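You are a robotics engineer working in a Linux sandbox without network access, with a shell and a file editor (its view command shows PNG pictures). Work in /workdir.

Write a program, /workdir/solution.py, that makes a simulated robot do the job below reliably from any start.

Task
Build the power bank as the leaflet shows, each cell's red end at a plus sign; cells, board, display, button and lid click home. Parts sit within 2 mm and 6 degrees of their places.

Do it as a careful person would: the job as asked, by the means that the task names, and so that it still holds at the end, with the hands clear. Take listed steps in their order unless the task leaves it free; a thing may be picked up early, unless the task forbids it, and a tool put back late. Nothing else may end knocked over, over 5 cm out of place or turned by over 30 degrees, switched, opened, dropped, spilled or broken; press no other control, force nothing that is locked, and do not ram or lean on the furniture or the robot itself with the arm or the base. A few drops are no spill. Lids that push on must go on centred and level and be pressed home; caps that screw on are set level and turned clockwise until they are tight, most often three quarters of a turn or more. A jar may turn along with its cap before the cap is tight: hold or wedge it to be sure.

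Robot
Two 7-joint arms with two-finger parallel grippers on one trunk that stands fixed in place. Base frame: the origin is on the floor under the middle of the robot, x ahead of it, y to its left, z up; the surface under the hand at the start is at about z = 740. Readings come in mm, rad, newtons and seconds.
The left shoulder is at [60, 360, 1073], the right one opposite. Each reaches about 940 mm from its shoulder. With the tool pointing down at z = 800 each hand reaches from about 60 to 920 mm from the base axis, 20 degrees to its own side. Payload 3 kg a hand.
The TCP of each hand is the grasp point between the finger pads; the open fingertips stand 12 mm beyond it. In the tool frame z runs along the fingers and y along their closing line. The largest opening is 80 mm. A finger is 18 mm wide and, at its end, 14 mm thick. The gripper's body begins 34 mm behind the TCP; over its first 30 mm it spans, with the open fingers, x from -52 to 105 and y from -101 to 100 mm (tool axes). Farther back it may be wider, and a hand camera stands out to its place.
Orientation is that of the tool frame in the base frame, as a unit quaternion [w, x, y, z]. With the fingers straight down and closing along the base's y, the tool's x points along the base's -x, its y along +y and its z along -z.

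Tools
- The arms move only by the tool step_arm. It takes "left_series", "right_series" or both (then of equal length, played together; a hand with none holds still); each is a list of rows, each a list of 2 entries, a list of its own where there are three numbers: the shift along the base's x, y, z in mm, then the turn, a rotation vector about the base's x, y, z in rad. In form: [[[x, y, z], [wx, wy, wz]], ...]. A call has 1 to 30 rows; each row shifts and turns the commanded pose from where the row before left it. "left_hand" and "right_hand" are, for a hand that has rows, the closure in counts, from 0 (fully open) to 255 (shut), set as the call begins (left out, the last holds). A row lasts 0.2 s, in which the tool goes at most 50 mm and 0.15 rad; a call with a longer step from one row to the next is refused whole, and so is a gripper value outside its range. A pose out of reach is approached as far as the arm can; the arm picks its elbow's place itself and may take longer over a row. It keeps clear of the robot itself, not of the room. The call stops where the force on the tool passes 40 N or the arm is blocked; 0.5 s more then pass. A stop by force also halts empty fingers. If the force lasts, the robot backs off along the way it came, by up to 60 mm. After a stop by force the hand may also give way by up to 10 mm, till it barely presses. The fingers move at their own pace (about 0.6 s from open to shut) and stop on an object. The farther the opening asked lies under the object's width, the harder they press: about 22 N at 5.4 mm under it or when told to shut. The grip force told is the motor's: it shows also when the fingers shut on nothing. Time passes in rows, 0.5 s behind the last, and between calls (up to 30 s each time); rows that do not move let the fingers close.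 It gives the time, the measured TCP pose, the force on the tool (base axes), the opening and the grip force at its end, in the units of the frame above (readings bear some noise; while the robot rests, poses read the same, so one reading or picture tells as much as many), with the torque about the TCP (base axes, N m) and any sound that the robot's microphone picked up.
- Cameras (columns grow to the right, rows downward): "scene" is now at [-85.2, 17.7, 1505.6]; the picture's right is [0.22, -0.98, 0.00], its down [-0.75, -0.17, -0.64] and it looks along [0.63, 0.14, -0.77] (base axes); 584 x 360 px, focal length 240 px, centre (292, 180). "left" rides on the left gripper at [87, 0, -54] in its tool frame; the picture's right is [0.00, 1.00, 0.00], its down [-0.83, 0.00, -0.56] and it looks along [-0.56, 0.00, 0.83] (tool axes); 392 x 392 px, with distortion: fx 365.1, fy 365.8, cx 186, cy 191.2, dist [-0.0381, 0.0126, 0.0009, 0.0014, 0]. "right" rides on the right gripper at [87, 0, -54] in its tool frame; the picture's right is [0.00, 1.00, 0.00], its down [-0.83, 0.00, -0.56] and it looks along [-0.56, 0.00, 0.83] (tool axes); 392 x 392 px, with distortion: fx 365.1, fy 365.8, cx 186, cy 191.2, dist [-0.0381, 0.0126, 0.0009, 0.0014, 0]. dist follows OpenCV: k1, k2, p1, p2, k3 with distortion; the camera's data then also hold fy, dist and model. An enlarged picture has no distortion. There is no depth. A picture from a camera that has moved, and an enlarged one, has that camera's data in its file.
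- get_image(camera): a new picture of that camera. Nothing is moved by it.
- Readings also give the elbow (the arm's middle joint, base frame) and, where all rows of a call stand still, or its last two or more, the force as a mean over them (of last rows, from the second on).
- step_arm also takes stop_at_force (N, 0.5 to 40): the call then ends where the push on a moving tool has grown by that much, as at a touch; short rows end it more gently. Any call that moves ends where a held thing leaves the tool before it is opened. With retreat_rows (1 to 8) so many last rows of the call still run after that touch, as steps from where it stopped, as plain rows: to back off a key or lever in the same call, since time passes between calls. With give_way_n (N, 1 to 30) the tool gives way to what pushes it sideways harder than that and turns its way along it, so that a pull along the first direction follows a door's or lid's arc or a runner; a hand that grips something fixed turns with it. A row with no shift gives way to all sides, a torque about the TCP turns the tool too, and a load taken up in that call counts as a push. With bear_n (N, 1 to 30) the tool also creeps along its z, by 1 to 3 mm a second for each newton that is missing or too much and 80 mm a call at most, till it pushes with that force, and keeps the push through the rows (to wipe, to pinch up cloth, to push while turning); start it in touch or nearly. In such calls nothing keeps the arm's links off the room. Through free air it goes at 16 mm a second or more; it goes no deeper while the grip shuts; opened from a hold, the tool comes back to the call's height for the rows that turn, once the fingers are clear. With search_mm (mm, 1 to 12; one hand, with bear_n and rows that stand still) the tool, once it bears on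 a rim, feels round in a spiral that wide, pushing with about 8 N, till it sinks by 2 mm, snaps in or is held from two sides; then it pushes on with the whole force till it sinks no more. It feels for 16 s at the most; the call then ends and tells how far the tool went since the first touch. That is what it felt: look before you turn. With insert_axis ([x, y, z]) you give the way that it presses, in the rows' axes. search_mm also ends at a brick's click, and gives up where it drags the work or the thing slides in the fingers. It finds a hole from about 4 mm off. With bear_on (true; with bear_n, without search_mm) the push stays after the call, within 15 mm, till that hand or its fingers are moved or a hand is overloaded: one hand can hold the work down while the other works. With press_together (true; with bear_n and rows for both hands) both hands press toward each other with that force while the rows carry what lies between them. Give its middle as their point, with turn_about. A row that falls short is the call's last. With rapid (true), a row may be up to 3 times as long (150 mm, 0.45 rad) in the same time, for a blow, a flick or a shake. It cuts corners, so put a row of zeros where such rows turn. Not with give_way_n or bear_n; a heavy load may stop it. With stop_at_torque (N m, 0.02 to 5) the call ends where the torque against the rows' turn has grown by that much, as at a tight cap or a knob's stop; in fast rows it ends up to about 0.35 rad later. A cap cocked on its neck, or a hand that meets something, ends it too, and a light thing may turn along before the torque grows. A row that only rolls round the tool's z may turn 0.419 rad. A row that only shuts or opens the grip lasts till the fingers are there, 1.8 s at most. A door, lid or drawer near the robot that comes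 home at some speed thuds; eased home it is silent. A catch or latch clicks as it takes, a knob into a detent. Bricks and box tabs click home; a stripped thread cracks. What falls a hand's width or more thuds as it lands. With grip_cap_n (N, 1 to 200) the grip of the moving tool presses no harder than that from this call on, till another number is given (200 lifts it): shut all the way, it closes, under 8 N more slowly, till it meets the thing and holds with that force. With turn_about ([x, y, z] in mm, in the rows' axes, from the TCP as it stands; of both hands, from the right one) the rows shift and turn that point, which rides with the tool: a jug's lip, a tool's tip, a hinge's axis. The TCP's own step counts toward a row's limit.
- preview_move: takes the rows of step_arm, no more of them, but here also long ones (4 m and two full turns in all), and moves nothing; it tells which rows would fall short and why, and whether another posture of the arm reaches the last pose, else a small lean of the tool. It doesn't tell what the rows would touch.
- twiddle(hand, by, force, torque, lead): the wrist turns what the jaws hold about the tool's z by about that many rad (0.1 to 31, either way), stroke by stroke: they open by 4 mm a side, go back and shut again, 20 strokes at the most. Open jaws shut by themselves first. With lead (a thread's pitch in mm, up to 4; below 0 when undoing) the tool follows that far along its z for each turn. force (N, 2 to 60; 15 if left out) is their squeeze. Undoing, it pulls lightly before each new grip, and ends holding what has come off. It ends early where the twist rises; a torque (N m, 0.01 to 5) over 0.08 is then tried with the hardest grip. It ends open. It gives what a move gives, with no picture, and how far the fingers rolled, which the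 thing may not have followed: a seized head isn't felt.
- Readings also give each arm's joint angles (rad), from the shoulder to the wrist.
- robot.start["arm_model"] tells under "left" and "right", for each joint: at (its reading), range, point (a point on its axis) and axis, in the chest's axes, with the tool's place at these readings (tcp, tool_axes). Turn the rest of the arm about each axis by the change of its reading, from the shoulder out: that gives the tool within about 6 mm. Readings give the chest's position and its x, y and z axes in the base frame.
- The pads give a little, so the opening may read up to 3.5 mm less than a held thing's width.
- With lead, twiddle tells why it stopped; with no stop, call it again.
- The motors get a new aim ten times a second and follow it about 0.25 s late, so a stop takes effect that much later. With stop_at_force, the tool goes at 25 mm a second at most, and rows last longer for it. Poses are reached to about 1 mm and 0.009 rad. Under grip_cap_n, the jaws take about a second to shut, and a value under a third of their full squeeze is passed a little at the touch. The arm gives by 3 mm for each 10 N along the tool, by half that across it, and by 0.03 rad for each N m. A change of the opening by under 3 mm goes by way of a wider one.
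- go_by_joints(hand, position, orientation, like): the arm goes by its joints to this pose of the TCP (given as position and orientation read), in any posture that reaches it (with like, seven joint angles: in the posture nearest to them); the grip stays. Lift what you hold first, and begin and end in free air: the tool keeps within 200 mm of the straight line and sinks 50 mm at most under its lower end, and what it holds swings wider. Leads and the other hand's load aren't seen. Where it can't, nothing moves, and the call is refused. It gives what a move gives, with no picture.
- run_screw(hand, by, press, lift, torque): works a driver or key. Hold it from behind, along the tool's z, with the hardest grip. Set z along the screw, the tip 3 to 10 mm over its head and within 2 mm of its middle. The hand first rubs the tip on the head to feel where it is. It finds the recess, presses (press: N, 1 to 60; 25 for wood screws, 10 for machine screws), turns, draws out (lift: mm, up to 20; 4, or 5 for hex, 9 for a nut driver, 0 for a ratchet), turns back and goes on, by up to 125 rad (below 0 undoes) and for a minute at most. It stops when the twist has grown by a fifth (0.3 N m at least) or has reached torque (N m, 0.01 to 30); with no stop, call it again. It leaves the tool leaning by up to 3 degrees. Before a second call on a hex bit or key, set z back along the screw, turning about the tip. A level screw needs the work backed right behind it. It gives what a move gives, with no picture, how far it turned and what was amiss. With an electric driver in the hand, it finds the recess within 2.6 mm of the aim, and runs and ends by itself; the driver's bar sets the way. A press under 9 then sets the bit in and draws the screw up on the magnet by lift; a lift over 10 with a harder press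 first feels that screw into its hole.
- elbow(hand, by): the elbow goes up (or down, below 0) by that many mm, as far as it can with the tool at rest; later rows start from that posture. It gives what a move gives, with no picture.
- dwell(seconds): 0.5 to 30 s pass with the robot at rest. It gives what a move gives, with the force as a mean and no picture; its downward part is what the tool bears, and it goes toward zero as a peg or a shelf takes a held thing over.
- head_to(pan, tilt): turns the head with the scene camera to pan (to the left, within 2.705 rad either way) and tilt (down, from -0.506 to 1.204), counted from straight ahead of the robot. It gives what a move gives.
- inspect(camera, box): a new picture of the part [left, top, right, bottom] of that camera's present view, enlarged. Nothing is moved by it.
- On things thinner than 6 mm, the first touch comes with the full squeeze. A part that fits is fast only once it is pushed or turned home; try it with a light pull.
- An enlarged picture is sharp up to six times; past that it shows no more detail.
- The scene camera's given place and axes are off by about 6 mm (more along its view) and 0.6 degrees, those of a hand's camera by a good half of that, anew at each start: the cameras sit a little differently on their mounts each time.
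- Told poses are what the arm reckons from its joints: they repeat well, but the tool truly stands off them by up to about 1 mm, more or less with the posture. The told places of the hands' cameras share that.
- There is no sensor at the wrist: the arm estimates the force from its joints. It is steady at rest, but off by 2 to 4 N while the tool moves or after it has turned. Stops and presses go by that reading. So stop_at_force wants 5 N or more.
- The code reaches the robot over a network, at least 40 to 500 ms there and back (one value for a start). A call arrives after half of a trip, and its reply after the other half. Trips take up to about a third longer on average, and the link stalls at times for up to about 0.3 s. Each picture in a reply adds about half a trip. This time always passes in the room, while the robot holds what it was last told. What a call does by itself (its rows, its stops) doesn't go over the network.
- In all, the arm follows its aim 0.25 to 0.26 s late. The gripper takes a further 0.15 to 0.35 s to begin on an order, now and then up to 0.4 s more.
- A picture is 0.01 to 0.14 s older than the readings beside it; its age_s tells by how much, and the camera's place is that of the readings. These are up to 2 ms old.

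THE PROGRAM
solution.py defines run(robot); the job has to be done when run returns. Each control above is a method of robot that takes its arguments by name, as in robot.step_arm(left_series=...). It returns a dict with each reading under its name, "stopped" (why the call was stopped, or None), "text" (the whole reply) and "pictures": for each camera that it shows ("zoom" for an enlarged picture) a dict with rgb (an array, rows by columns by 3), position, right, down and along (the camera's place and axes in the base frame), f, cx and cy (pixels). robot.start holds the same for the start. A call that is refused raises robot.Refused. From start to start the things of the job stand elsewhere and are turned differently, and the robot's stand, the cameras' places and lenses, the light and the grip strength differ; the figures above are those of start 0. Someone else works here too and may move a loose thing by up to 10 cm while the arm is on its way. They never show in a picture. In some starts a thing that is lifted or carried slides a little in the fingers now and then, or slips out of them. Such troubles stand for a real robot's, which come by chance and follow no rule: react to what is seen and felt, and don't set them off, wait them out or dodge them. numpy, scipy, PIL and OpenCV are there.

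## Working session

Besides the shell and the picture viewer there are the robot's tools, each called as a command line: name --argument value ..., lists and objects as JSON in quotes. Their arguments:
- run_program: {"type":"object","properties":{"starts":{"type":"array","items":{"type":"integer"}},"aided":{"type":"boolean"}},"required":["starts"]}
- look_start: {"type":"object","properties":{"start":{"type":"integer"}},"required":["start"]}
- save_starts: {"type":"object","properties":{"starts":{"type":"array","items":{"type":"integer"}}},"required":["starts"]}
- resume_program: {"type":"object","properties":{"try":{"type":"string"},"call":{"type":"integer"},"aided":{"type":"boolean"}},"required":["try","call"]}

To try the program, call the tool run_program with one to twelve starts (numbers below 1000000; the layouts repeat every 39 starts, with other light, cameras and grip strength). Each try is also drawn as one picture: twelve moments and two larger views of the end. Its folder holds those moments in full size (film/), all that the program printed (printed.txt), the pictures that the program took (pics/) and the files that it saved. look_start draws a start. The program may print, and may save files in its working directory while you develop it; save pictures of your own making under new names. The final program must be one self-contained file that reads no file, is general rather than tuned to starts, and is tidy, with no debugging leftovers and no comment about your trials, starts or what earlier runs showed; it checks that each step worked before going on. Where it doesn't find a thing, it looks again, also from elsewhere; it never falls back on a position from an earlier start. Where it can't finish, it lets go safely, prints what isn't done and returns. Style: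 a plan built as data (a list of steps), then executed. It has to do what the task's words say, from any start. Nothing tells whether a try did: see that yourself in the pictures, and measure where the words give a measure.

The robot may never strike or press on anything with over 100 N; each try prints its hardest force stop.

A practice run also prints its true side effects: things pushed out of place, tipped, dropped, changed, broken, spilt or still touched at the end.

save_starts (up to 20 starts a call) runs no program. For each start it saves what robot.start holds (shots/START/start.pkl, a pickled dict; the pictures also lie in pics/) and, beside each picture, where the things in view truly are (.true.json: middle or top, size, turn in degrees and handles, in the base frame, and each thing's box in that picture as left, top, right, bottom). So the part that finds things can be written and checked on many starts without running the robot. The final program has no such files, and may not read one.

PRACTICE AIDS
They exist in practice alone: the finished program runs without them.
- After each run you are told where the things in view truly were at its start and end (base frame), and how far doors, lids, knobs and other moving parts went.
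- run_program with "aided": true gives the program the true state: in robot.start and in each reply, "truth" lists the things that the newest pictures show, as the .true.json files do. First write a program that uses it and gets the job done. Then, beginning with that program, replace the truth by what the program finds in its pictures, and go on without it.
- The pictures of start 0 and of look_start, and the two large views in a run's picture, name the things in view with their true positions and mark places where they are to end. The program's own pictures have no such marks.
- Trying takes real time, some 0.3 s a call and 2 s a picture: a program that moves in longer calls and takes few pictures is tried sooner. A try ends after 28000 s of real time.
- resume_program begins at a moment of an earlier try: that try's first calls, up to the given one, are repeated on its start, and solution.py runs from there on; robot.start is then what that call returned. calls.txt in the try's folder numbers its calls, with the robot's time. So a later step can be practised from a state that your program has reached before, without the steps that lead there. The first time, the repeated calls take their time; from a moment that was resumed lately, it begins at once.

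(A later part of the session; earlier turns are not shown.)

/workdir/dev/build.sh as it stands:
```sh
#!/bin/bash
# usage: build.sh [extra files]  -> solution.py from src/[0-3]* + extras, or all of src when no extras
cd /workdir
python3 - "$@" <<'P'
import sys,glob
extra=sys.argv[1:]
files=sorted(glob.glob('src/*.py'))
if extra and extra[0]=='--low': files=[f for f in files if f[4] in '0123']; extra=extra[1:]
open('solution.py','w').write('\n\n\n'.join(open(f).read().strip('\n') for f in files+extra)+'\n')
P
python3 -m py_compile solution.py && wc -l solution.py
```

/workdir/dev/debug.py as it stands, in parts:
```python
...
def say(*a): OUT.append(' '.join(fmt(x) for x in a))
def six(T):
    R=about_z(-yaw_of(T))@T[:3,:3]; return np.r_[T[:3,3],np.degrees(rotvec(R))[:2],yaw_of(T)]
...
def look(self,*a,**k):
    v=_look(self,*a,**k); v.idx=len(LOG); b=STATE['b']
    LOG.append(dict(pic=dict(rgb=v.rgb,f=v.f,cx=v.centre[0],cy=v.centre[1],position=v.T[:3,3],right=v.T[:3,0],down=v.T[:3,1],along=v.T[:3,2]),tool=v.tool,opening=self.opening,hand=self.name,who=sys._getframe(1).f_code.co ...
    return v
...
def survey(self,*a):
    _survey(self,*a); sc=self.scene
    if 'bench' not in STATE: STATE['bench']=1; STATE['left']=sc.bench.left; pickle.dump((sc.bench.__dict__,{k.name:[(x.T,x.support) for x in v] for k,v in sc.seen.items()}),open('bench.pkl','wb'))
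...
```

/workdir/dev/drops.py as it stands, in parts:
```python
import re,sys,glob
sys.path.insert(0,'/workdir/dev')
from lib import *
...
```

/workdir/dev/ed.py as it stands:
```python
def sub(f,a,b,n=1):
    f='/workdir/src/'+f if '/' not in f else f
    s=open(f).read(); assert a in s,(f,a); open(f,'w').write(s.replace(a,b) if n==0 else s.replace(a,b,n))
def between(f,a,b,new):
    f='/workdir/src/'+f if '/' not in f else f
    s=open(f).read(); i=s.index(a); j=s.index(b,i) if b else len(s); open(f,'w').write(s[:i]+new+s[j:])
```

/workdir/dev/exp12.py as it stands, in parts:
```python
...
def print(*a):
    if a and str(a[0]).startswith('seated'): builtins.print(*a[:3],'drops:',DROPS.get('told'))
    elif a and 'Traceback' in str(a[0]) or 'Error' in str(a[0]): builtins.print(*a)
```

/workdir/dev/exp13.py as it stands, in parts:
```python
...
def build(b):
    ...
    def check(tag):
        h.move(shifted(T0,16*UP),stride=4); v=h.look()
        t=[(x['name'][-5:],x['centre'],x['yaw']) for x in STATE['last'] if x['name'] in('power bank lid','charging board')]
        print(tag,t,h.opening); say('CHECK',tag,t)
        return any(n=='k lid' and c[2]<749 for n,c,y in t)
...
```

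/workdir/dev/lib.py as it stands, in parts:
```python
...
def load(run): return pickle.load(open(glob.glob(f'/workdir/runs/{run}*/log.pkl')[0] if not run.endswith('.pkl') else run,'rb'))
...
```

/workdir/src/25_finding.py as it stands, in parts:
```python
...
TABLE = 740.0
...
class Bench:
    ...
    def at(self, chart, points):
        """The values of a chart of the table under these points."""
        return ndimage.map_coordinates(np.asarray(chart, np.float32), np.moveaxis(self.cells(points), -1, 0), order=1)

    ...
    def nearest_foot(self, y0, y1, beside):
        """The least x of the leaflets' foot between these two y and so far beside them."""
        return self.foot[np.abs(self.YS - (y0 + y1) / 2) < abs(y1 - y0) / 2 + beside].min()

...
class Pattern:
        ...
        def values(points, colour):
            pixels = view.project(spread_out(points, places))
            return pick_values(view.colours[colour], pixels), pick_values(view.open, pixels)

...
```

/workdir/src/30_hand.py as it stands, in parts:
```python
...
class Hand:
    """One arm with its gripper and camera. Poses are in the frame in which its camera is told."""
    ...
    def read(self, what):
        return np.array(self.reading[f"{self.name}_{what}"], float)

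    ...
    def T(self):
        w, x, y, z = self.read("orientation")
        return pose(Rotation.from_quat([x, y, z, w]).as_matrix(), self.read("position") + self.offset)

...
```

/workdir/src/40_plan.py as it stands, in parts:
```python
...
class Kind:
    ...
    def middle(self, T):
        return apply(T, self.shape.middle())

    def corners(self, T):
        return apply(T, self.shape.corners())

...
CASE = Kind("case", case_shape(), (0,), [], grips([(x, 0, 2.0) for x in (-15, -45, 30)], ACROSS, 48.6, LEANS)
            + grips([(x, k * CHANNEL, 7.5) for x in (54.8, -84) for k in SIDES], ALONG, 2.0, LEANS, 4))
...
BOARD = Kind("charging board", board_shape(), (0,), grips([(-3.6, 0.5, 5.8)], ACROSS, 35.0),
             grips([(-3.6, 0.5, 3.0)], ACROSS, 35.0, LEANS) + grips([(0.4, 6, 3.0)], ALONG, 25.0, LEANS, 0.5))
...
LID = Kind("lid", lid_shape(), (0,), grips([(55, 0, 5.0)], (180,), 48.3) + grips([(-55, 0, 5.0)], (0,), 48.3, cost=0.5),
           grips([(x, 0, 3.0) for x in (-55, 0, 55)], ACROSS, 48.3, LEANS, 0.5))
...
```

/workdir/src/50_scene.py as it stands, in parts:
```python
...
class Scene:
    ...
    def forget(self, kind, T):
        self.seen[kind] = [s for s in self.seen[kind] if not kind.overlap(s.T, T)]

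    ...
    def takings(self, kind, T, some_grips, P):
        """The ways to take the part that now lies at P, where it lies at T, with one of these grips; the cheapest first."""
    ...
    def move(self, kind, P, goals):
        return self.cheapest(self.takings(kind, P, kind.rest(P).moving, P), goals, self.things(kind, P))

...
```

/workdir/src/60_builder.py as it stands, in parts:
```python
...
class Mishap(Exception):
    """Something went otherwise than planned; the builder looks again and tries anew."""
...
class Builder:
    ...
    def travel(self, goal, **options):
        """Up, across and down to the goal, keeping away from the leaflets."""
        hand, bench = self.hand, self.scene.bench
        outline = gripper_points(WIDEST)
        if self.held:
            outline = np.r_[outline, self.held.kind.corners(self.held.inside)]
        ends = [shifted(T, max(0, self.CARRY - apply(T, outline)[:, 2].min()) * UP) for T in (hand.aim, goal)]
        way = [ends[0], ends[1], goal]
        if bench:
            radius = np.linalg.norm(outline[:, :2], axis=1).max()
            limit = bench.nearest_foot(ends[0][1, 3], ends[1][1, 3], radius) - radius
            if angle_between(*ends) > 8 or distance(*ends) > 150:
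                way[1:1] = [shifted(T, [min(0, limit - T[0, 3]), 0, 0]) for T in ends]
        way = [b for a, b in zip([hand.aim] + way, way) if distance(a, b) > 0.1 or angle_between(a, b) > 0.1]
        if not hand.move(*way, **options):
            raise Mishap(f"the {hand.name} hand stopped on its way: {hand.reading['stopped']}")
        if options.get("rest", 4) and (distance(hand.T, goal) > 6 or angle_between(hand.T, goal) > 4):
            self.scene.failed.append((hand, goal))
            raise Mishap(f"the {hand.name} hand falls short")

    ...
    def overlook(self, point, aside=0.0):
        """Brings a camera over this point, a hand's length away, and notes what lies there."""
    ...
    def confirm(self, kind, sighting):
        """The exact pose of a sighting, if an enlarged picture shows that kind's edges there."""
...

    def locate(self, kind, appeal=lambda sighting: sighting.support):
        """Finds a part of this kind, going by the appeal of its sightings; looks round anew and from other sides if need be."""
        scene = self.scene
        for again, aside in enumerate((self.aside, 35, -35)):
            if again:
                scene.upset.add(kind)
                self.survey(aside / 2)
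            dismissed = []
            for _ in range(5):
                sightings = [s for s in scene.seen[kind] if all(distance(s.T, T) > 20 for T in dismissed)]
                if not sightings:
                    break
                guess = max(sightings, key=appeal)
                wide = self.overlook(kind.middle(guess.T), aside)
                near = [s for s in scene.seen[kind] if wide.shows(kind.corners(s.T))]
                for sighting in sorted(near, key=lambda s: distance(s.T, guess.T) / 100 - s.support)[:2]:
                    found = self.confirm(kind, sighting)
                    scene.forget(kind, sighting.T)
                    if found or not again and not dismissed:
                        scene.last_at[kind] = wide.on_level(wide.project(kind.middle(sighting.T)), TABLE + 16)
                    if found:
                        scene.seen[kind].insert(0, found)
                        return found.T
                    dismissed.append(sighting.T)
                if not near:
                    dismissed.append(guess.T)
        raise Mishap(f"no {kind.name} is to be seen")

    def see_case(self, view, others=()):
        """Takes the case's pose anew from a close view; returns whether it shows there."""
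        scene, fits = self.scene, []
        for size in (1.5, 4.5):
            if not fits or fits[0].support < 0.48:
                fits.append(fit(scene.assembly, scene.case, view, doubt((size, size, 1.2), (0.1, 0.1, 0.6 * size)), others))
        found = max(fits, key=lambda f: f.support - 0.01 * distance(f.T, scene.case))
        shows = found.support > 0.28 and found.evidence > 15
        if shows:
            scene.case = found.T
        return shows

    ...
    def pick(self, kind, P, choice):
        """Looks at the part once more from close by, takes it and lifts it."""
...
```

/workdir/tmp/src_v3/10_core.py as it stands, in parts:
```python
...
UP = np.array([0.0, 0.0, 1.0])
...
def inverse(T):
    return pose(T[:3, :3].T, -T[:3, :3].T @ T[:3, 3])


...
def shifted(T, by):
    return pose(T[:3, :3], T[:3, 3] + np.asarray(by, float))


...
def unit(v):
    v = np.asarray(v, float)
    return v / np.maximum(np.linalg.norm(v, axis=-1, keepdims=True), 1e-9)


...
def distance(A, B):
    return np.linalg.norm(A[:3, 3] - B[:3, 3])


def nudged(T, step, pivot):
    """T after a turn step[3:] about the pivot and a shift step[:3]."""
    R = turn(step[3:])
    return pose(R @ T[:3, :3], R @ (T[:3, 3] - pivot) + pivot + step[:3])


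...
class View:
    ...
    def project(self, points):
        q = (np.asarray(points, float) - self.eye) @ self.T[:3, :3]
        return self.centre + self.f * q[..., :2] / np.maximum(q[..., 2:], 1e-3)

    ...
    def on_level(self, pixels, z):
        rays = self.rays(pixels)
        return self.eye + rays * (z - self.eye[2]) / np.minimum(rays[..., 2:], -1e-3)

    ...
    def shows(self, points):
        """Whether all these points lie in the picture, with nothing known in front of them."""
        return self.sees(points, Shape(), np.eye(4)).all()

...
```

```bash
cd /workdir; python - <<'P'
import sys; sys.path.insert(0,'/workdir/dev')
from lib import *
for r in ('048_start37','049_start37'):
    A=load(f'/workdir/runs/{r}/log.pkl'); print(r); last=None
    for i,x in enumerate(A):
        if x['seated']!=5 or x['who'] not in('pick','align') or not x['truth']: continue
        t={k['name']:k for k in x['truth']}
        if 'charging board' in t and 'power bank lid' in t:
            b,l=t['charging board'],t['power bank lid']; a=np.radians(l['yaw']); d=np.subtract(b['centre'],l['centre'])
            print(i,x['who'][0],np.round([d[0]*np.cos(a)+d[1]*np.sin(a),-d[0]*np.sin(a)+d[1]*np.cos(a),d[2]],0),(b['yaw']-l['yaw'])%360-360,end=' | ')
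    print()
print(t['charging board'])
P
sed -n '/t=1138/,/===== display/p' runs/048_start37/trace.txt | grep -v "fit#.*settle" | cut -c1-150 | tail -32 | head -24
```

```text
048_start37
58 p [59.  8. 11.] -41.0 | 59 a [60.  8. 11.] -41.0 | 64 p [59.  8. 11.] -41.0 | 65 a [59.  9. 11.] -41.0 | 70 p [59.  9. 11.] -40.0 | 71 a [59.  9. 11.] -40.0 | 76 p [60.  8. 11.] -41.0 | 77 a [60.  8. 10.] -41.0 | 94 p [59.  8. 11.] -40.0 | 95 a [59.  8. 10.] -41.0 | 100 p [59.  8. 11.] -41.0 | 101 a [59.  9. 11.] -41.0 | 119 p [58.  8. 11.] -41.0 | 120 a [58.  8. 11.] -41.0 | 125 p [59.  8. 11.] -41.0 | 126 a [58.  8. 12.] -41.0 | 143 p [59.  8. 11.] -41.0 | 144 a [59.  9. 11.] -40.0 | 149 p [59.  9. 11.] -40.0 | 150 a [59.  9. 10.] -40.0 | 155 p [59.  8. 11.] -40.0 | 156 a [126.  82.  35.] -238.0 | 157 a [126.  83.  29.] -237.0 | 
049_start37
59 p [59.  8. 11.] -41.0 | 60 a [59.  9.  9.] -41.0 | 65 p [59.  9. 11.] -41.0 | 66 a [59.  8.  9.] -41.0 | 86 p [59.  9. 11.] -41.0 | 87 a [58.  8.  9.] -41.0 | 88 a [59.  7. 10.] -41.0 | 89 a [59.  8.  9.] -40.0 | 90 a [60.  7. 10.] -41.0 | 94 p [59.  9. 11.] -40.0 | 99 p [59.  9. 11.] -40.0 | 100 a [59.  8.  9.] -41.0 | 117 p [59.  9. 11.] -41.0 | 118 a [59.  9. 10.] -40.0 | 123 p [59.  9. 11.] -40.0 | 124 a [59.  8. 10.] -41.0 | 125 a [60.  8. 10.] -41.0 | 126 a [59.  8. 10.] -41.0 | 127 a [60.  7.  9.] -41.0 | 132 p [58.  8. 11.] -41.0 | 133 a [60.  8. 10.] -40.0 | 138 p [59.  8. 11.] -41.0 | 139 a [59.  8. 10.] -40.0 | 140 a [59.  7. 10.] -41.0 | 141 a [60.  6.  7.] -41.0 | 142 a [59.  8. 10.] -41.0 | 143 a [59.  7. 10.] -40.0 | 144 a [58.  9. 14.] -39.0 | 159 p [58.  8. 13.] -40.0 | 164 p [57.  8. 13.] -40.0 | 165 a [56.  7. 16.] -41.0 | 170 p [-108.  -53.   -6.] -305.0 | 171 a [75. 40. 21.] -42.0 | 172 a [75. 40. 21.] -44.0 | 173 a [75.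 39. 21.] -44.0 | 174 a [72. 40. 21.] -43.0 | 177 p [-109.  -53.   -6.] -306.0 | 178 a [74. 42. 23.] -41.0 | 179 a [70. 39. 23.] -40.0 | 180 a [69. 40. 21.] -39.0 | 181 a [67. 38. 23.] -38.0 | 184 p [-109.  -67.   -6.] -302.0 | 185 a [66. 39. 21.] -38.0 | 186 a [65. 38. 22.] -38.0 | 187 a [64. 38. 22.] -38.0 | 188 a [64. 37. 22.] -37.0 | 
{'name': 'charging board', 'centre': [646.0, -80.0, 774.0], 'size': [26.0, 38.0, 13.0], 'yaw': -99.0, 'tilt': 1, 'foot_top_z': [767.0, 781.0]}
      play t=1189 [534.6 -0.50 770.3] aim [534.2 0.15 769.3] F [1.20 -1.10 3.00] w 34.00  ()
  lowered [0.13 -0.78 1.00 -0.24 0.25 -0.10]
===== charging board t=1194
  confirm case (0.79 rest 0 [583.4 94.60 748.3] [0.14 -0.50 178.1])
  case at [583.3 94.58 741.2 0.14 -0.50 178.1]
  confirm charging board (0.50 rest 0 [537.9 0.72 757.6] [-0.39 -0.16 15.13])
    fit#155 pick charging board s=0.70 e=78 [537.8 -0.16 751.4 -0.44 0.31 14.60] d [-0.05 -0.82 0.37 0.71]
    fit#155 pick charging board s=0.70 e=78 [537.8 -0.16 751.4 -0.41 0.34 14.57] d [-0.05 -0.82 0.37 0.75]
      play t=1223 [535.0 0.41 770.0] aim [534.3 -0.43 769.2] F [-1.20 2.20 -1.60] w 48.00  ()
  picked charging board left cost 1.15 w 34.00 twist -83.13
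    fit#156 see_held charging board s=0.36 e=-1 [513.5 96.85 769.2 -1.35 -6.46 177.2] d [-0.61 0.54 -1.64 6.33]
    fit#156 see_held charging board s=0.74 e=105 [515.6 96.82 775.2 -3.32 1.73 177.6] d [0.60 0.33 4.31 3.97]
  inhand [-1.42 -0.63 0.84 -3.49 2.14 -0.21]
    fit#156 see_case case s=0.70 e=111 [583.8 94.98 740.2 0.11 -0.35 178.0] d [0.47 0.40 -0.93 0.16]
    fit#157 see_held charging board s=0.74 e=100 [514.6 97.09 769.0 -0.27 -0.45 178.3] d [-0.14 0.03 0.12 0.43]
    fit#157 see_held charging board s=0.74 e=99 [514.5 97.17 769.0 -0.67 -0.46 178.7] d [-0.21 0.06 0.17 1.01]
  inhand [-1.28 -0.69 0.96 -3.79 2.15 0.10]
    fit#157 see_case case s=0.72 e=102 [583.8 95.03 740.3 0.09 -0.26 178.0] d [0.03 0.04 0.06 0.10]
  aligned [-0.38 0.45 22.33 -0.40 -0.18 0.33]
  release at 3.00
      play t=1242 [517.5 96.84 774.9] aim [517.2 97.22 774.4] F [0.50 -1.40 -1.00] w 34.00  ()
      play t=1246 [517.8 96.84 766.5] aim [517.2 97.22 766.4] F [0.50 -0.30 -1.20] w 34.00  ()
  lowered [-0.58 0.31 0.14 -0.40 -0.18 0.33]
    fit#158 offset_of charging board s=0.71 e=83 [514.4 97.88 747.6 -0.76 0.07 178.1] d [0.25 0.35 -0.06 0.91]
```

```bash
cd /workdir; grep -n "fit#14[0-4] see_case" -A7 runs/049_start37/trace.txt | grep -v "see_held\|see_case\|inhand" | cut -c1-150 | head -20; cat > dev/exp13.py <<'P'
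def build(b):
    b.survey(); sc=b.scene; sc.case=b.locate(CASE)
    L=b.locate(LID); P=b.locate(BOARD); say('board in lid frame',six(inverse(L)@P))
    rise=Hand.rise; Hand.rise=lambda *a,**k:None
    c=sc.takings(BOARD,P,BOARD.setting,P)[0]
    b.pick(BOARD,P,c); Hand.rise=rise; h=b.hand; T0=h.aim
    def check(tag):
        h.move(shifted(T0,16*UP),stride=4); v=h.look()
        t={x['name'][-3:]:x for x in STATE['last'] if x['name'] in('power bank lid','charging board')}
        print(tag,[(x['centre'][2],x['tilt']) for x in t.values()],h.opening,h.most); say('CHECK',tag)
        return t['lid']['centre'][2]<749
    h.most=0
    far=unit((L[:3,3]-P[:3,3])*[1,1,0]); far=L[:3,0]*np.sign(L[:3,0]@far); axis=np.cross(UP,far)
    for name,ax,up,degs in (('roll+',far,2,(8,14)),('roll-',-far,2,(8,14)),('near',-axis,2,(8,14))):
      for deg in degs:
        T1=shifted(T0,up*UP); h.move(T1,stride=3)
        ok=h.move(nudged(T1,np.r_[0,0,0,np.radians(deg)*ax],P[:3,3]),stride=3,rest=6,stop_at_force=25); h.most=(h.read('contact_force').tolist(),h.read('wrist_torque').tolist())
        if check(f'{name} {deg}'): return
Builder.build=build
P
dev/build.sh dev/debug.py dev/exp13.py
```

```text
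628-  aligned [-0.74 0.26 23.87 -0.22 0.35 -0.06]
629-  release at 1.50
630-      play t=1107 [581.9 -123.3 785.1] aim [581.9 -123.3 785.1] F [-0.20 -1.20 0.10] w 34.00 stopped in row 4 (left hand): the force on the tool c
631-  lowered [0.43 0.46 20.18 0.25 0.27 -0.09]
642-  aligned [0.09 0.72 24.09 -0.13 0.14 -0.23]
643-  release at 3.25
644-      play t=1118 [585.5 -123.0 785.6] aim [585.5 -123.0 785.6] F [-2.20 -1.80 0.00] w 34.00 stopped in row 4 (left hand): the force on the tool c
645-  lowered [0.26 0.82 19.74 -0.02 0.09 -0.22]
656-  !! align the case is not where it was
657-      play t=1140 [521.7 -1.93 772.8] aim [521.0 -2.32 774.5] F [-1.90 -1.90 3.60] w 34.00  ()
658-      play t=1142 [521.8 -1.53 768.0] aim [521.8 -1.53 768.0] F [0.90 0.80 0.80] w 34.00 stopped in row 7 (left hand): the force on the tool chang
659-  lowered [0.96 0.20 1.40 -0.73 0.39 0.06]
660-===== charging board t=1147
661-  survey case:0.80@637/-18 lid:0.85@513/-56,0.52@483/-102 port plate:0.70@772/-253,0.47@526/16 charging board:0.55@533/3 torch plate:0.82@781/-294
662-    fit#158 settle case s=0.71 e=555 [638.9 -16.98 740.8 0.31 0.47 -141.4] d [0.29 -1.46 -0.46 0.59]
1981 solution.py
```

resume_program --try "049_start37" --call 210 --aided true

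```text
start 37: the program ran to its end; ended at 736 s after 119 calls; force stops 0; side effects: none; picture: runs/051_start37/film.png
truly, at the start (base frame, mm): power bank case middle [704.0, -48.0, 747.0], turned 179.0 degrees; contact bridge middle [769.0, -207.0, 752.0], turned -87.0 degrees; port plate middle [771.0, -249.0, 753.0], turned -87.0 degrees; torch plate middle [774.0, -291.0, 753.0], turned -87.0 degrees; round cell middle [675.0, 12.0, 749.0], turned -171.0 degrees; round cell middle [586.0, 274.0, 751.0], turned -91.0 degrees; round cell middle [665.0, 305.0, 749.0], turned 177.0 degrees; round cell middle [744.0, 261.0, 749.0], turned 133.0 degrees; charging board middle [534.0, 4.0, 758.0], turned 22.0 degrees; charge display middle [698.0, -283.0, 754.0], turned -87.0 degrees; button cap middle [630.0, -257.0, 756.0], turned -87.0 degrees; power bank lid middle [515.0, -52.0, 747.0], turned 63.0 degrees; torch lamp middle [588.0, -452.0, 754.0], turned -90.0 degrees; round loudspeaker middle [638.0, -452.0, 754.0], turned -90.0 degrees; earpiece middle [588.0, -490.0, 753.0], turned -90.0 degrees; vibration motor middle [638.0, -490.0, 754.0], turned -90.0 degrees
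truly, at the end (base frame, mm): power bank case middle [593.0, -118.0, 747.0], turned -136.0 degrees; contact bridge middle [604.0, -108.0, 750.0], turned -137.0 degrees; round cell middle [586.0, -140.0, 751.0], turned -136.0 degrees; round cell middle [621.0, -76.0, 751.0], turned -136.0 degrees; round cell middle [637.0, -91.0, 751.0], turned -136.0 degrees; round cell middle [570.0, -125.0, 751.0], turned -136.0 degrees; charging board middle [534.0, 4.0, 758.0], turned 22.0 degrees; power bank lid middle [515.0, -52.0, 747.0], turned 63.0 degrees; slim battery middle [698.0, -490.0, 754.0], turned -90.0 degrees; keypad phone leaflet middle [939.0, -690.0, 873.0], turned -90.0 degrees; small parts board middle [610.0, -490.0, 745.0], turned -90.0 degrees; fittings board middle [702.0, -253.0, 745.0], turned -87.0 degrees; main board middle [525.0, -490.0, 752.0], turned -90.0 degrees; back shell middle [525.0, -685.0, 745.0], turned -90.0 degrees
Traceback (most recent call last):
  File "solution.py", line 1956, in run
    try: b.build()
         ~~~~~~~^^
  File "solution.py", line 1964, in build
    b.survey(); sc=b.scene; sc.case=b.locate(CASE)
                                    ~~~~~~~~^^^^^^
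  File "solution.py", line 1905, in g
    try: r=f(self,*a,**k)
           ~^^^^^^^^^^^^^
  File "solution.py", line 1533, in locate
    raise Mishap(f"no {kind.name} is to be seen")
<run_path>.Mishap: no case is to be seen

seated 0 t=736 wall-elbow 165 back 2
```

```bash
cd /workdir; sed -i 's/sc.case=b.locate(CASE)/sc.case=flat(594,-118,740,-136)/' dev/exp13.py; dev/build.sh dev/debug.py dev/exp13.py
```

```text
1981 solution.py
```

resume_program --try "049_start37" --call 210 --aided true

```text
start 37: the program ran to its end; ended at 622 s after 74 calls; force stops 0; side effects: bank board is still touched; picture: runs/052_start37/film.png
truly, at the start (base frame, mm): power bank case middle [704.0, -48.0, 747.0], turned 179.0 degrees; contact bridge middle [769.0, -207.0, 752.0], turned -87.0 degrees; port plate middle [771.0, -249.0, 753.0], turned -87.0 degrees; torch plate middle [774.0, -291.0, 753.0], turned -87.0 degrees; round cell middle [675.0, 12.0, 749.0], turned -171.0 degrees; round cell middle [586.0, 274.0, 751.0], turned -91.0 degrees; round cell middle [665.0, 305.0, 749.0], turned 177.0 degrees; round cell middle [744.0, 261.0, 749.0], turned 133.0 degrees; charging board middle [534.0, 4.0, 758.0], turned 22.0 degrees; charge display middle [698.0, -283.0, 754.0], turned -87.0 degrees; button cap middle [630.0, -257.0, 756.0], turned -87.0 degrees; power bank lid middle [515.0, -52.0, 747.0], turned 63.0 degrees; torch lamp middle [588.0, -452.0, 754.0], turned -90.0 degrees; round loudspeaker middle [638.0, -452.0, 754.0], turned -90.0 degrees; earpiece middle [588.0, -490.0, 753.0], turned -90.0 degrees; vibration motor middle [638.0, -490.0, 754.0], turned -90.0 degrees
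truly, at the end (base frame, mm): power bank case middle [593.0, -118.0, 747.0], turned -136.0 degrees; contact bridge middle [604.0, -108.0, 750.0], turned -137.0 degrees; round cell middle [586.0, -140.0, 751.0], turned -136.0 degrees; round cell middle [621.0, -76.0, 751.0], turned -136.0 degrees; round cell middle [637.0, -91.0, 751.0], turned -136.0 degrees; round cell middle [570.0, -125.0, 751.0], turned -136.0 degrees; charging board middle [535.0, 4.0, 774.0], turned 22.0 degrees; power bank lid middle [517.0, -52.0, 761.0], turned 63.0 degrees; cell board middle [613.0, 200.0, 746.0], turned -90.0 degrees; fittings board middle [702.0, -253.0, 745.0], turned -87.0 degrees; power bank leaflet middle [927.0, 83.0, 873.0], turned -90.0 degrees
roll+ 8 [(774.0, 1), (763.0, 1)] 33.8 ([-0.7, -0.2, 4.3], [0.11, 0.04, -0.05])
roll+ 14 [(773.0, 0), (762.0, 0)] 33.8 ([1.6, -0.2, 4.5], [0.1, 0.2, 0.0])
roll- 8 [(773.0, 1), (761.0, 1)] 33.8 ([-1.4, -0.7, 3.5], [-0.18, -0.25, -0.17])
roll- 14 [(774.0, 2), (762.0, 2)] 34.0 ([-1.4, -2.6, 8.7], [-0.05, -0.18, 0.1])
near 8 [(774.0, 3), (762.0, 3)] 34.0 ([-0.1, -1.0, 2.2], [0.17, -0.21, 0.04])
near 14 [(774.0, 4), (761.0, 4)] 34.0 ([-2.1, -0.9, 9.3], [0.27, -0.1, 0.21])
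seated 0 t=621 wall-elbow 181 back 5
```

```bash
cd /workdir; python - <<'P'
import sys; sys.path.insert(0,'dev')
from ed import sub, between
sub('60_builder.py','''"""Up, across and down to the goal, keeping away from the leaflets."""''','''"""Up, across and down to the goal, keeping away from the leaflets and the shoulder."""''')
sub('60_builder.py','''            limit = bench.nearest_foot(ends[0][1, 3], ends[1][1, 3], radius) - radius
''','''            lane = hand.shoulder[0] + hand.NEAREST + 40, bench.nearest_foot(ends[0][1, 3], ends[1][1, 3], radius) - radius
''')
sub('60_builder.py','''[min(0, limit - T[0, 3]), 0, 0]''','''[np.clip(T[0, 3], *lane) - T[0, 3], 0, 0]''')
between('60_builder.py','    def locate(self','    def see_case(','''    def examine(self, kind, guess, aside):
        """Goes over a sighting; returns the pose of the part that is found near it, or None, and the sightings that were looked at."""
        scene = self.scene
        wide = self.overlook(kind.middle(guess.T), aside)
        near = sorted((s for s in scene.seen[kind] if wide.shows(kind.corners(s.T))), key=lambda s: distance(s.T, guess.T) / 100 - s.support)[:2]
        for sighting in near:
            found = self.confirm(kind, sighting)
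            scene.forget(kind, sighting.T)
            if found or kind not in scene.last_at:
                scene.last_at[kind] = wide.on_level(wide.project(kind.middle(sighting.T)), TABLE + 16)
            if found:
                scene.seen[kind].insert(0, found)
                return found.T, near
        return None, near or [guess]

    def locate(self, kind, appeal=lambda sighting: sighting.support):
        """Finds a part of this kind, going by the appeal of its sightings; looks from other sides and round anew if need be."""
        scene = self.scene
        for again, aside in enumerate((self.aside, 35, -35)):
            if again:
                scene.upset.add(kind)
                self.survey(aside / 2)
            dismissed = []
            for look in range(6):
                sightings = [s for s in scene.seen[kind] if all(distance(s.T, d.T) > 20 for d in dismissed)]
                once_more = look == 1 and dismissed[0].support > 0.55
                if not sightings and not once_more:
                    break
                guess = dismissed[0] if once_more else max(sightings, key=appeal)
                P, looked_at = self.examine(kind, guess, aside - np.copysign(45, aside) * once_more)
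                if P is not None:
                    return P
                dismissed += looked_at
        raise Mishap(f"no {kind.name} is to be seen")

''')
P
grep -n "last_at" src/*.py
```

```text
src/50_scene.py:38:        self.last_at = {}
src/60_builder.py:123:            if found or kind not in scene.last_at:
src/60_builder.py:124:                scene.last_at[kind] = wide.on_level(wide.project(kind.middle(sighting.T)), TABLE + 16)
src/60_builder.py:214:        self.scene.last_at.pop(kind, None)
src/60_builder.py:408:                del scene.last_at[kind]
src/60_builder.py:427:        if remedy and step.kind in scene.last_at and scene.over_case(scene.last_at[step.kind], 30):
src/60_builder.py:428:            remedy(scene.last_at[step.kind])
src/60_builder.py:447:        self.scene.last_at[held.kind] = held.kind.middle(last)
```

```bash
cd /workdir; python - <<'P'
import sys; sys.path.insert(0,'dev')
from ed import sub, between
sub('60_builder.py','''            dismissed = []
            for look in range(6):''','''            dismissed, guess = [], None
            for look in range(6):''')
sub('60_builder.py','look == 1 and dismissed[0].support > 0.55','look == 1 and guess.support > 0.55')
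sub('60_builder.py','guess = dismissed[0] if once_more','guess = guess if once_more')
P
dev/build.sh dev/debug.py; rm -rf tmp/src_v4; cp -r src tmp/src_v4
```

```text
1967 solution.py
```

run_program --starts '[116,117,121,135]'

```text
start 116: the program ran to its end; ended at 814 s after 411 calls; force stops 0; side effects: none; picture: runs/053_start116/film.png
truly, at the start (base frame, mm): power bank case middle [716.0, 86.0, 747.0], turned -64.0 degrees; contact bridge middle [712.0, -158.0, 752.0], turned -67.0 degrees; port plate middle [729.0, -197.0, 753.0], turned -67.0 degrees; torch plate middle [745.0, -235.0, 753.0], turned -67.0 degrees; round cell middle [434.0, 265.0, 751.0], turned 139.0 degrees; round cell middle [522.0, 339.0, 749.0], turned 175.0 degrees; round cell middle [494.0, 135.0, 749.0], turned -46.0 degrees; round cell middle [716.0, 231.0, 749.0], turned 132.0 degrees; charging board middle [398.0, 30.0, 747.0], turned 128.0 degrees; charge display middle [672.0, -254.0, 754.0], turned -67.0 degrees; button cap middle [598.0, -253.0, 756.0], turned -67.0 degrees; power bank lid middle [542.0, -3.0, 747.0], turned 32.0 degrees; cell board middle [560.0, 250.0, 746.0], turned -90.0 degrees; torch lamp middle [538.0, -402.0, 754.0], turned -90.0 degrees; fittings board middle [664.0, -225.0, 745.0], turned -67.0 degrees; round loudspeaker middle [588.0, -402.0, 754.0], turned -90.0 degrees
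truly, at the end (base frame, mm): power bank case middle [645.0, -46.0, 747.0], turned -135.0 degrees; port plate middle [583.0, -109.0, 751.0], turned -134.0 degrees; round cell middle [687.0, -18.0, 751.0], turned -135.0 degrees; round cell middle [623.0, -53.0, 751.0], turned -135.0 degrees; round cell middle [638.0, -68.0, 751.0], turned -135.0 degrees; charge display middle [603.0, -97.0, 758.0], turned -135.0 degrees; button cap middle [589.0, -84.0, 760.0], turned -38.0 degrees; power bank lid middle [645.0, -46.0, 758.0], turned -135.0 degrees
first far cell: the left hand stopped on its way: stopped in row 10 (left hand): the held thing left the tool; the commanded pose is now the measured one
port plate: the right hand stopped on its way: stopped in row 11 (right hand): the held thing left the tool; the commanded pose is now the measured one
seated 11 t=814 wall-elbow 235 back 1

start 117: the program ran to its end; ended at 791 s after 375 calls; force stops 0; side effects: none; picture: runs/053_start117/film.png
truly, at the start (base frame, mm): power bank case middle [644.0, 148.0, 747.0], turned 173.0 degrees; contact bridge middle [571.0, -90.0, 752.0], turned -115.0 degrees; port plate middle [553.0, -128.0, 753.0], turned -115.0 degrees; round cell middle [473.0, 328.0, 749.0], turned 124.0 degrees; round cell middle [415.0, 346.0, 749.0], turned -165.0 degrees; round cell middle [663.0, 264.0, 752.0], turned -96.0 degrees; round cell middle [757.0, 325.0, 751.0], turned 179.0 degrees; charging board middle [467.0, 205.0, 760.0], turned 152.0 degrees; power bank lid middle [456.0, 197.0, 747.0], turned -99.0 degrees; round loudspeaker middle [588.0, -302.0, 754.0], turned -90.0 degrees; slim battery middle [648.0, -340.0, 754.0], turned -90.0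 degrees; vibration motor middle [588.0, -340.0, 754.0], turned -90.0 degrees; square camera middle [588.0, -380.0, 754.0], turned -90.0 degrees; small parts board middle [560.0, -340.0, 745.0], turned -90.0 degrees; cell board middle [626.0, 329.0, 746.0], turned -96.0 degrees; main board middle [475.0, -340.0, 752.0], turned -90.0 degrees
truly, at the end (base frame, mm): power bank case middle [614.0, 133.0, 747.0], turned 121.0 degrees; port plate middle [569.0, 208.0, 751.0], turned -59.0 degrees; round cell middle [614.0, 156.0, 751.0], turned 121.0 degrees; round cell middle [595.0, 144.0, 751.0], turned 121.0 degrees; round cell middle [650.0, 96.0, 751.0], turned 121.0 degrees; round cell middle [631.0, 84.0, 751.0], turned 121.0 degrees; charging board middle [578.0, 193.0, 753.0], turned 121.0 degrees; charge display middle [575.0, 187.0, 758.0], turned -59.0 degrees; button cap middle [591.0, 196.0, 760.0], turned -75.0 degrees; power bank lid middle [615.0, 133.0, 758.0], turned 121.0 degrees
seated 11 t=790 wall-elbow 335 back 4

start 121: the program ran to its end; ended at 773 s after 375 calls; force stops 0; side effects: none; picture: runs/053_start121/film.png
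truly, at the start (base frame, mm): power bank case middle [753.0, -54.0, 747.0], turned -73.0 degrees; contact bridge middle [622.0, -159.0, 752.0], turned -92.0 degrees; port plate middle [621.0, -201.0, 753.0], turned -92.0 degrees; torch plate middle [620.0, -243.0, 753.0], turned -92.0 degrees; round cell middle [576.0, 154.0, 753.0], turned 10.0 degrees; round cell middle [638.0, 294.0, 749.0], turned -25.0 degrees; round cell middle [635.0, 200.0, 753.0], turned -90.0 degrees; round cell middle [635.0, 47.0, 749.0], turned 176.0 degrees; charging board middle [645.0, -342.0, 747.0], turned -166.0 degrees; charge display middle [545.0, -229.0, 754.0], turned -92.0 degrees; button cap middle [479.0, -196.0, 756.0], turned -92.0 degrees; power bank lid middle [473.0, -11.0, 747.0], turned -129.0 degrees; cell board middle [610.0, 200.0, 746.0], turned -90.0 degrees; fittings board middle [551.0, -199.0, 745.0], turned -92.0 degrees; torch lamp middle [588.0, -452.0, 754.0], turned -90.0 degrees; main board middle [525.0, -490.0, 752.0], turned -90.0 degrees
truly, at the end (base frame, mm): power bank case middle [655.0, -32.0, 747.0], turned -151.0 degrees; port plate middle [577.0, -74.0, 751.0], turned -151.0 degrees; round cell middle [631.0, -32.0, 751.0], turned -151.0 degrees; round cell middle [643.0, -51.0, 751.0], turned -151.0 degrees; round cell middle [693.0, 1.0, 751.0], turned -151.0 degrees; round cell middle [704.0, -17.0, 751.0], turned -151.0 degrees; charge display middle [599.0, -69.0, 758.0], turned -152.0 degrees; button cap middle [590.0, -52.0, 760.0], turned -104.0 degrees; power bank lid middle [655.0, -32.0, 758.0], turned -151.0 degrees
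contact bridge: the case is not where it was
second near cell: the cell lies askew
seated 11 t=773 wall-elbow 191 back 2

start 135: the program ran to its end; ended at 667 s after 339 calls; force stops 0; side effects: none; picture: runs/053_start135/film.png
truly, at the start (base frame, mm): power bank case middle [559.0, 104.0, 747.0], turned -81.0 degrees; contact bridge middle [583.0, -106.0, 752.0], turned -75.0 degrees; port plate middle [594.0, -146.0, 753.0], turned -75.0 degrees; torch plate middle [604.0, -187.0, 753.0], turned -75.0 degrees; round cell middle [419.0, 247.0, 749.0], turned 102.0 degrees; round cell middle [549.0, 273.0, 753.0], turned -88.0 degrees; round cell middle [551.0, 440.0, 749.0], turned -2.0 degrees; round cell middle [751.0, 317.0, 749.0], turned 78.0 degrees; charging board middle [473.0, -8.0, 747.0], turned -53.0 degrees; charge display middle [529.0, -194.0, 754.0], turned -75.0 degrees; button cap middle [456.0, -182.0, 756.0], turned -75.0 degrees; power bank lid middle [403.0, 37.0, 747.0], turned -112.0 degrees; cell board middle [574.0, 274.0, 746.0], turned -88.0 degrees; fittings board middle [526.0, -164.0, 745.0], turned -75.0 degrees; torch lamp middle [538.0, -352.0, 754.0], turned -90.0 degrees; round loudspeaker middle [588.0, -352.0, 754.0], turned -90.0 degrees
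truly, at the end (base frame, mm): power bank case middle [561.0, 104.0, 747.0], turned -81.0 degrees; port plate middle [576.0, 17.0, 751.0], turned -81.0 degrees; round cell middle [564.0, 154.0, 751.0], turned -81.0 degrees; round cell middle [554.0, 82.0, 751.0], turned -81.0 degrees; round cell middle [576.0, 85.0, 751.0], turned -81.0 degrees; charge display middle [578.0, 39.0, 758.0], turned -80.0 degrees; button cap middle [559.0, 36.0, 760.0], turned -37.0 degrees; power bank lid middle [561.0, 104.0, 758.0], turned -81.0 degrees
seated 11 t=667 wall-elbow 254 back 3
```

```bash
cd /workdir; grep -B6 -A8 '!! ' runs/053_start121/trace.txt | grep -v "settle" | cut -c1-150 | head -44
```

```text
  confirm case (0.88 rest 0 [752.1 -54.06 747.2] [0.00 0.00 -72.53])
    fit#16 pick case s=0.02 e=-325 [752.3 -54.70 739.6 -0.05 -0.21 -72.38] d [0.13 -0.61 -0.41 0.26]
    fit#16 pick case s=0.03 e=-268 [764.2 -50.79 743.8 2.91 0.84 -73.27] d [11.75 3.06 3.81 3.12]
  !! pick the case is not where it was
===== contact bridge t=78
--
      play t=371 [630.0 -36.64 781.5] aim [629.5 -36.93 781.4] F [0.20 0.00 0.00] w 64.10  ()
      play t=374 [629.7 -36.14 773.8] aim [629.5 -36.93 773.4] F [-0.10 0.30 1.10] w 64.10  ()
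  lowered [-0.61 -0.57 0.41 -0.12 -0.11 -0.11]
    fit#54 offset_of cell s=0.65 e=44 [631.4 -38.33 757.9 0.01 -1.38 -146.2] d [2.21 -1.66 2.08 4.87]
    fit#54 see_case case s=0.54 e=238 [652.8 -35.15 740.6 -0.03 0.22 -150.9] d [0.04 1.10 0.89 0.17]
  offset (3.55 6.69 5.01 0.65) set()
  !! finish the cell lies askew
===== second near cell t=378
```

```bash
cd /workdir; dev/build.sh; cat > dev/unused.py <<'P'
import re,ast,collections
s=open('/workdir/solution.py').read(); t=ast.parse(s)
names=set()
for n in ast.walk(t):
    if isinstance(n,(ast.FunctionDef,ast.ClassDef)): names.add(n.name)
    elif isinstance(n,(ast.Import,ast.ImportFrom)): names|={a.asname or a.name for a in n.names}
    elif isinstance(n,ast.Attribute) and isinstance(n.ctx,ast.Store): names.add(n.attr)
    elif isinstance(n,ast.Name) and isinstance(n.ctx,ast.Store): names.add(n.id)
c=collections.Counter(re.findall(r'\w+',s)); print('once:',[n for n in names if c[n]<2]); print('longest line',max(map(len,s.split('\n'))))
P
python dev/unused.py; grep -n "open(\|pickle\|truth" solution.py
```

```text
1870 solution.py
once: ['goal_heading', 'run']
longest line 150
```

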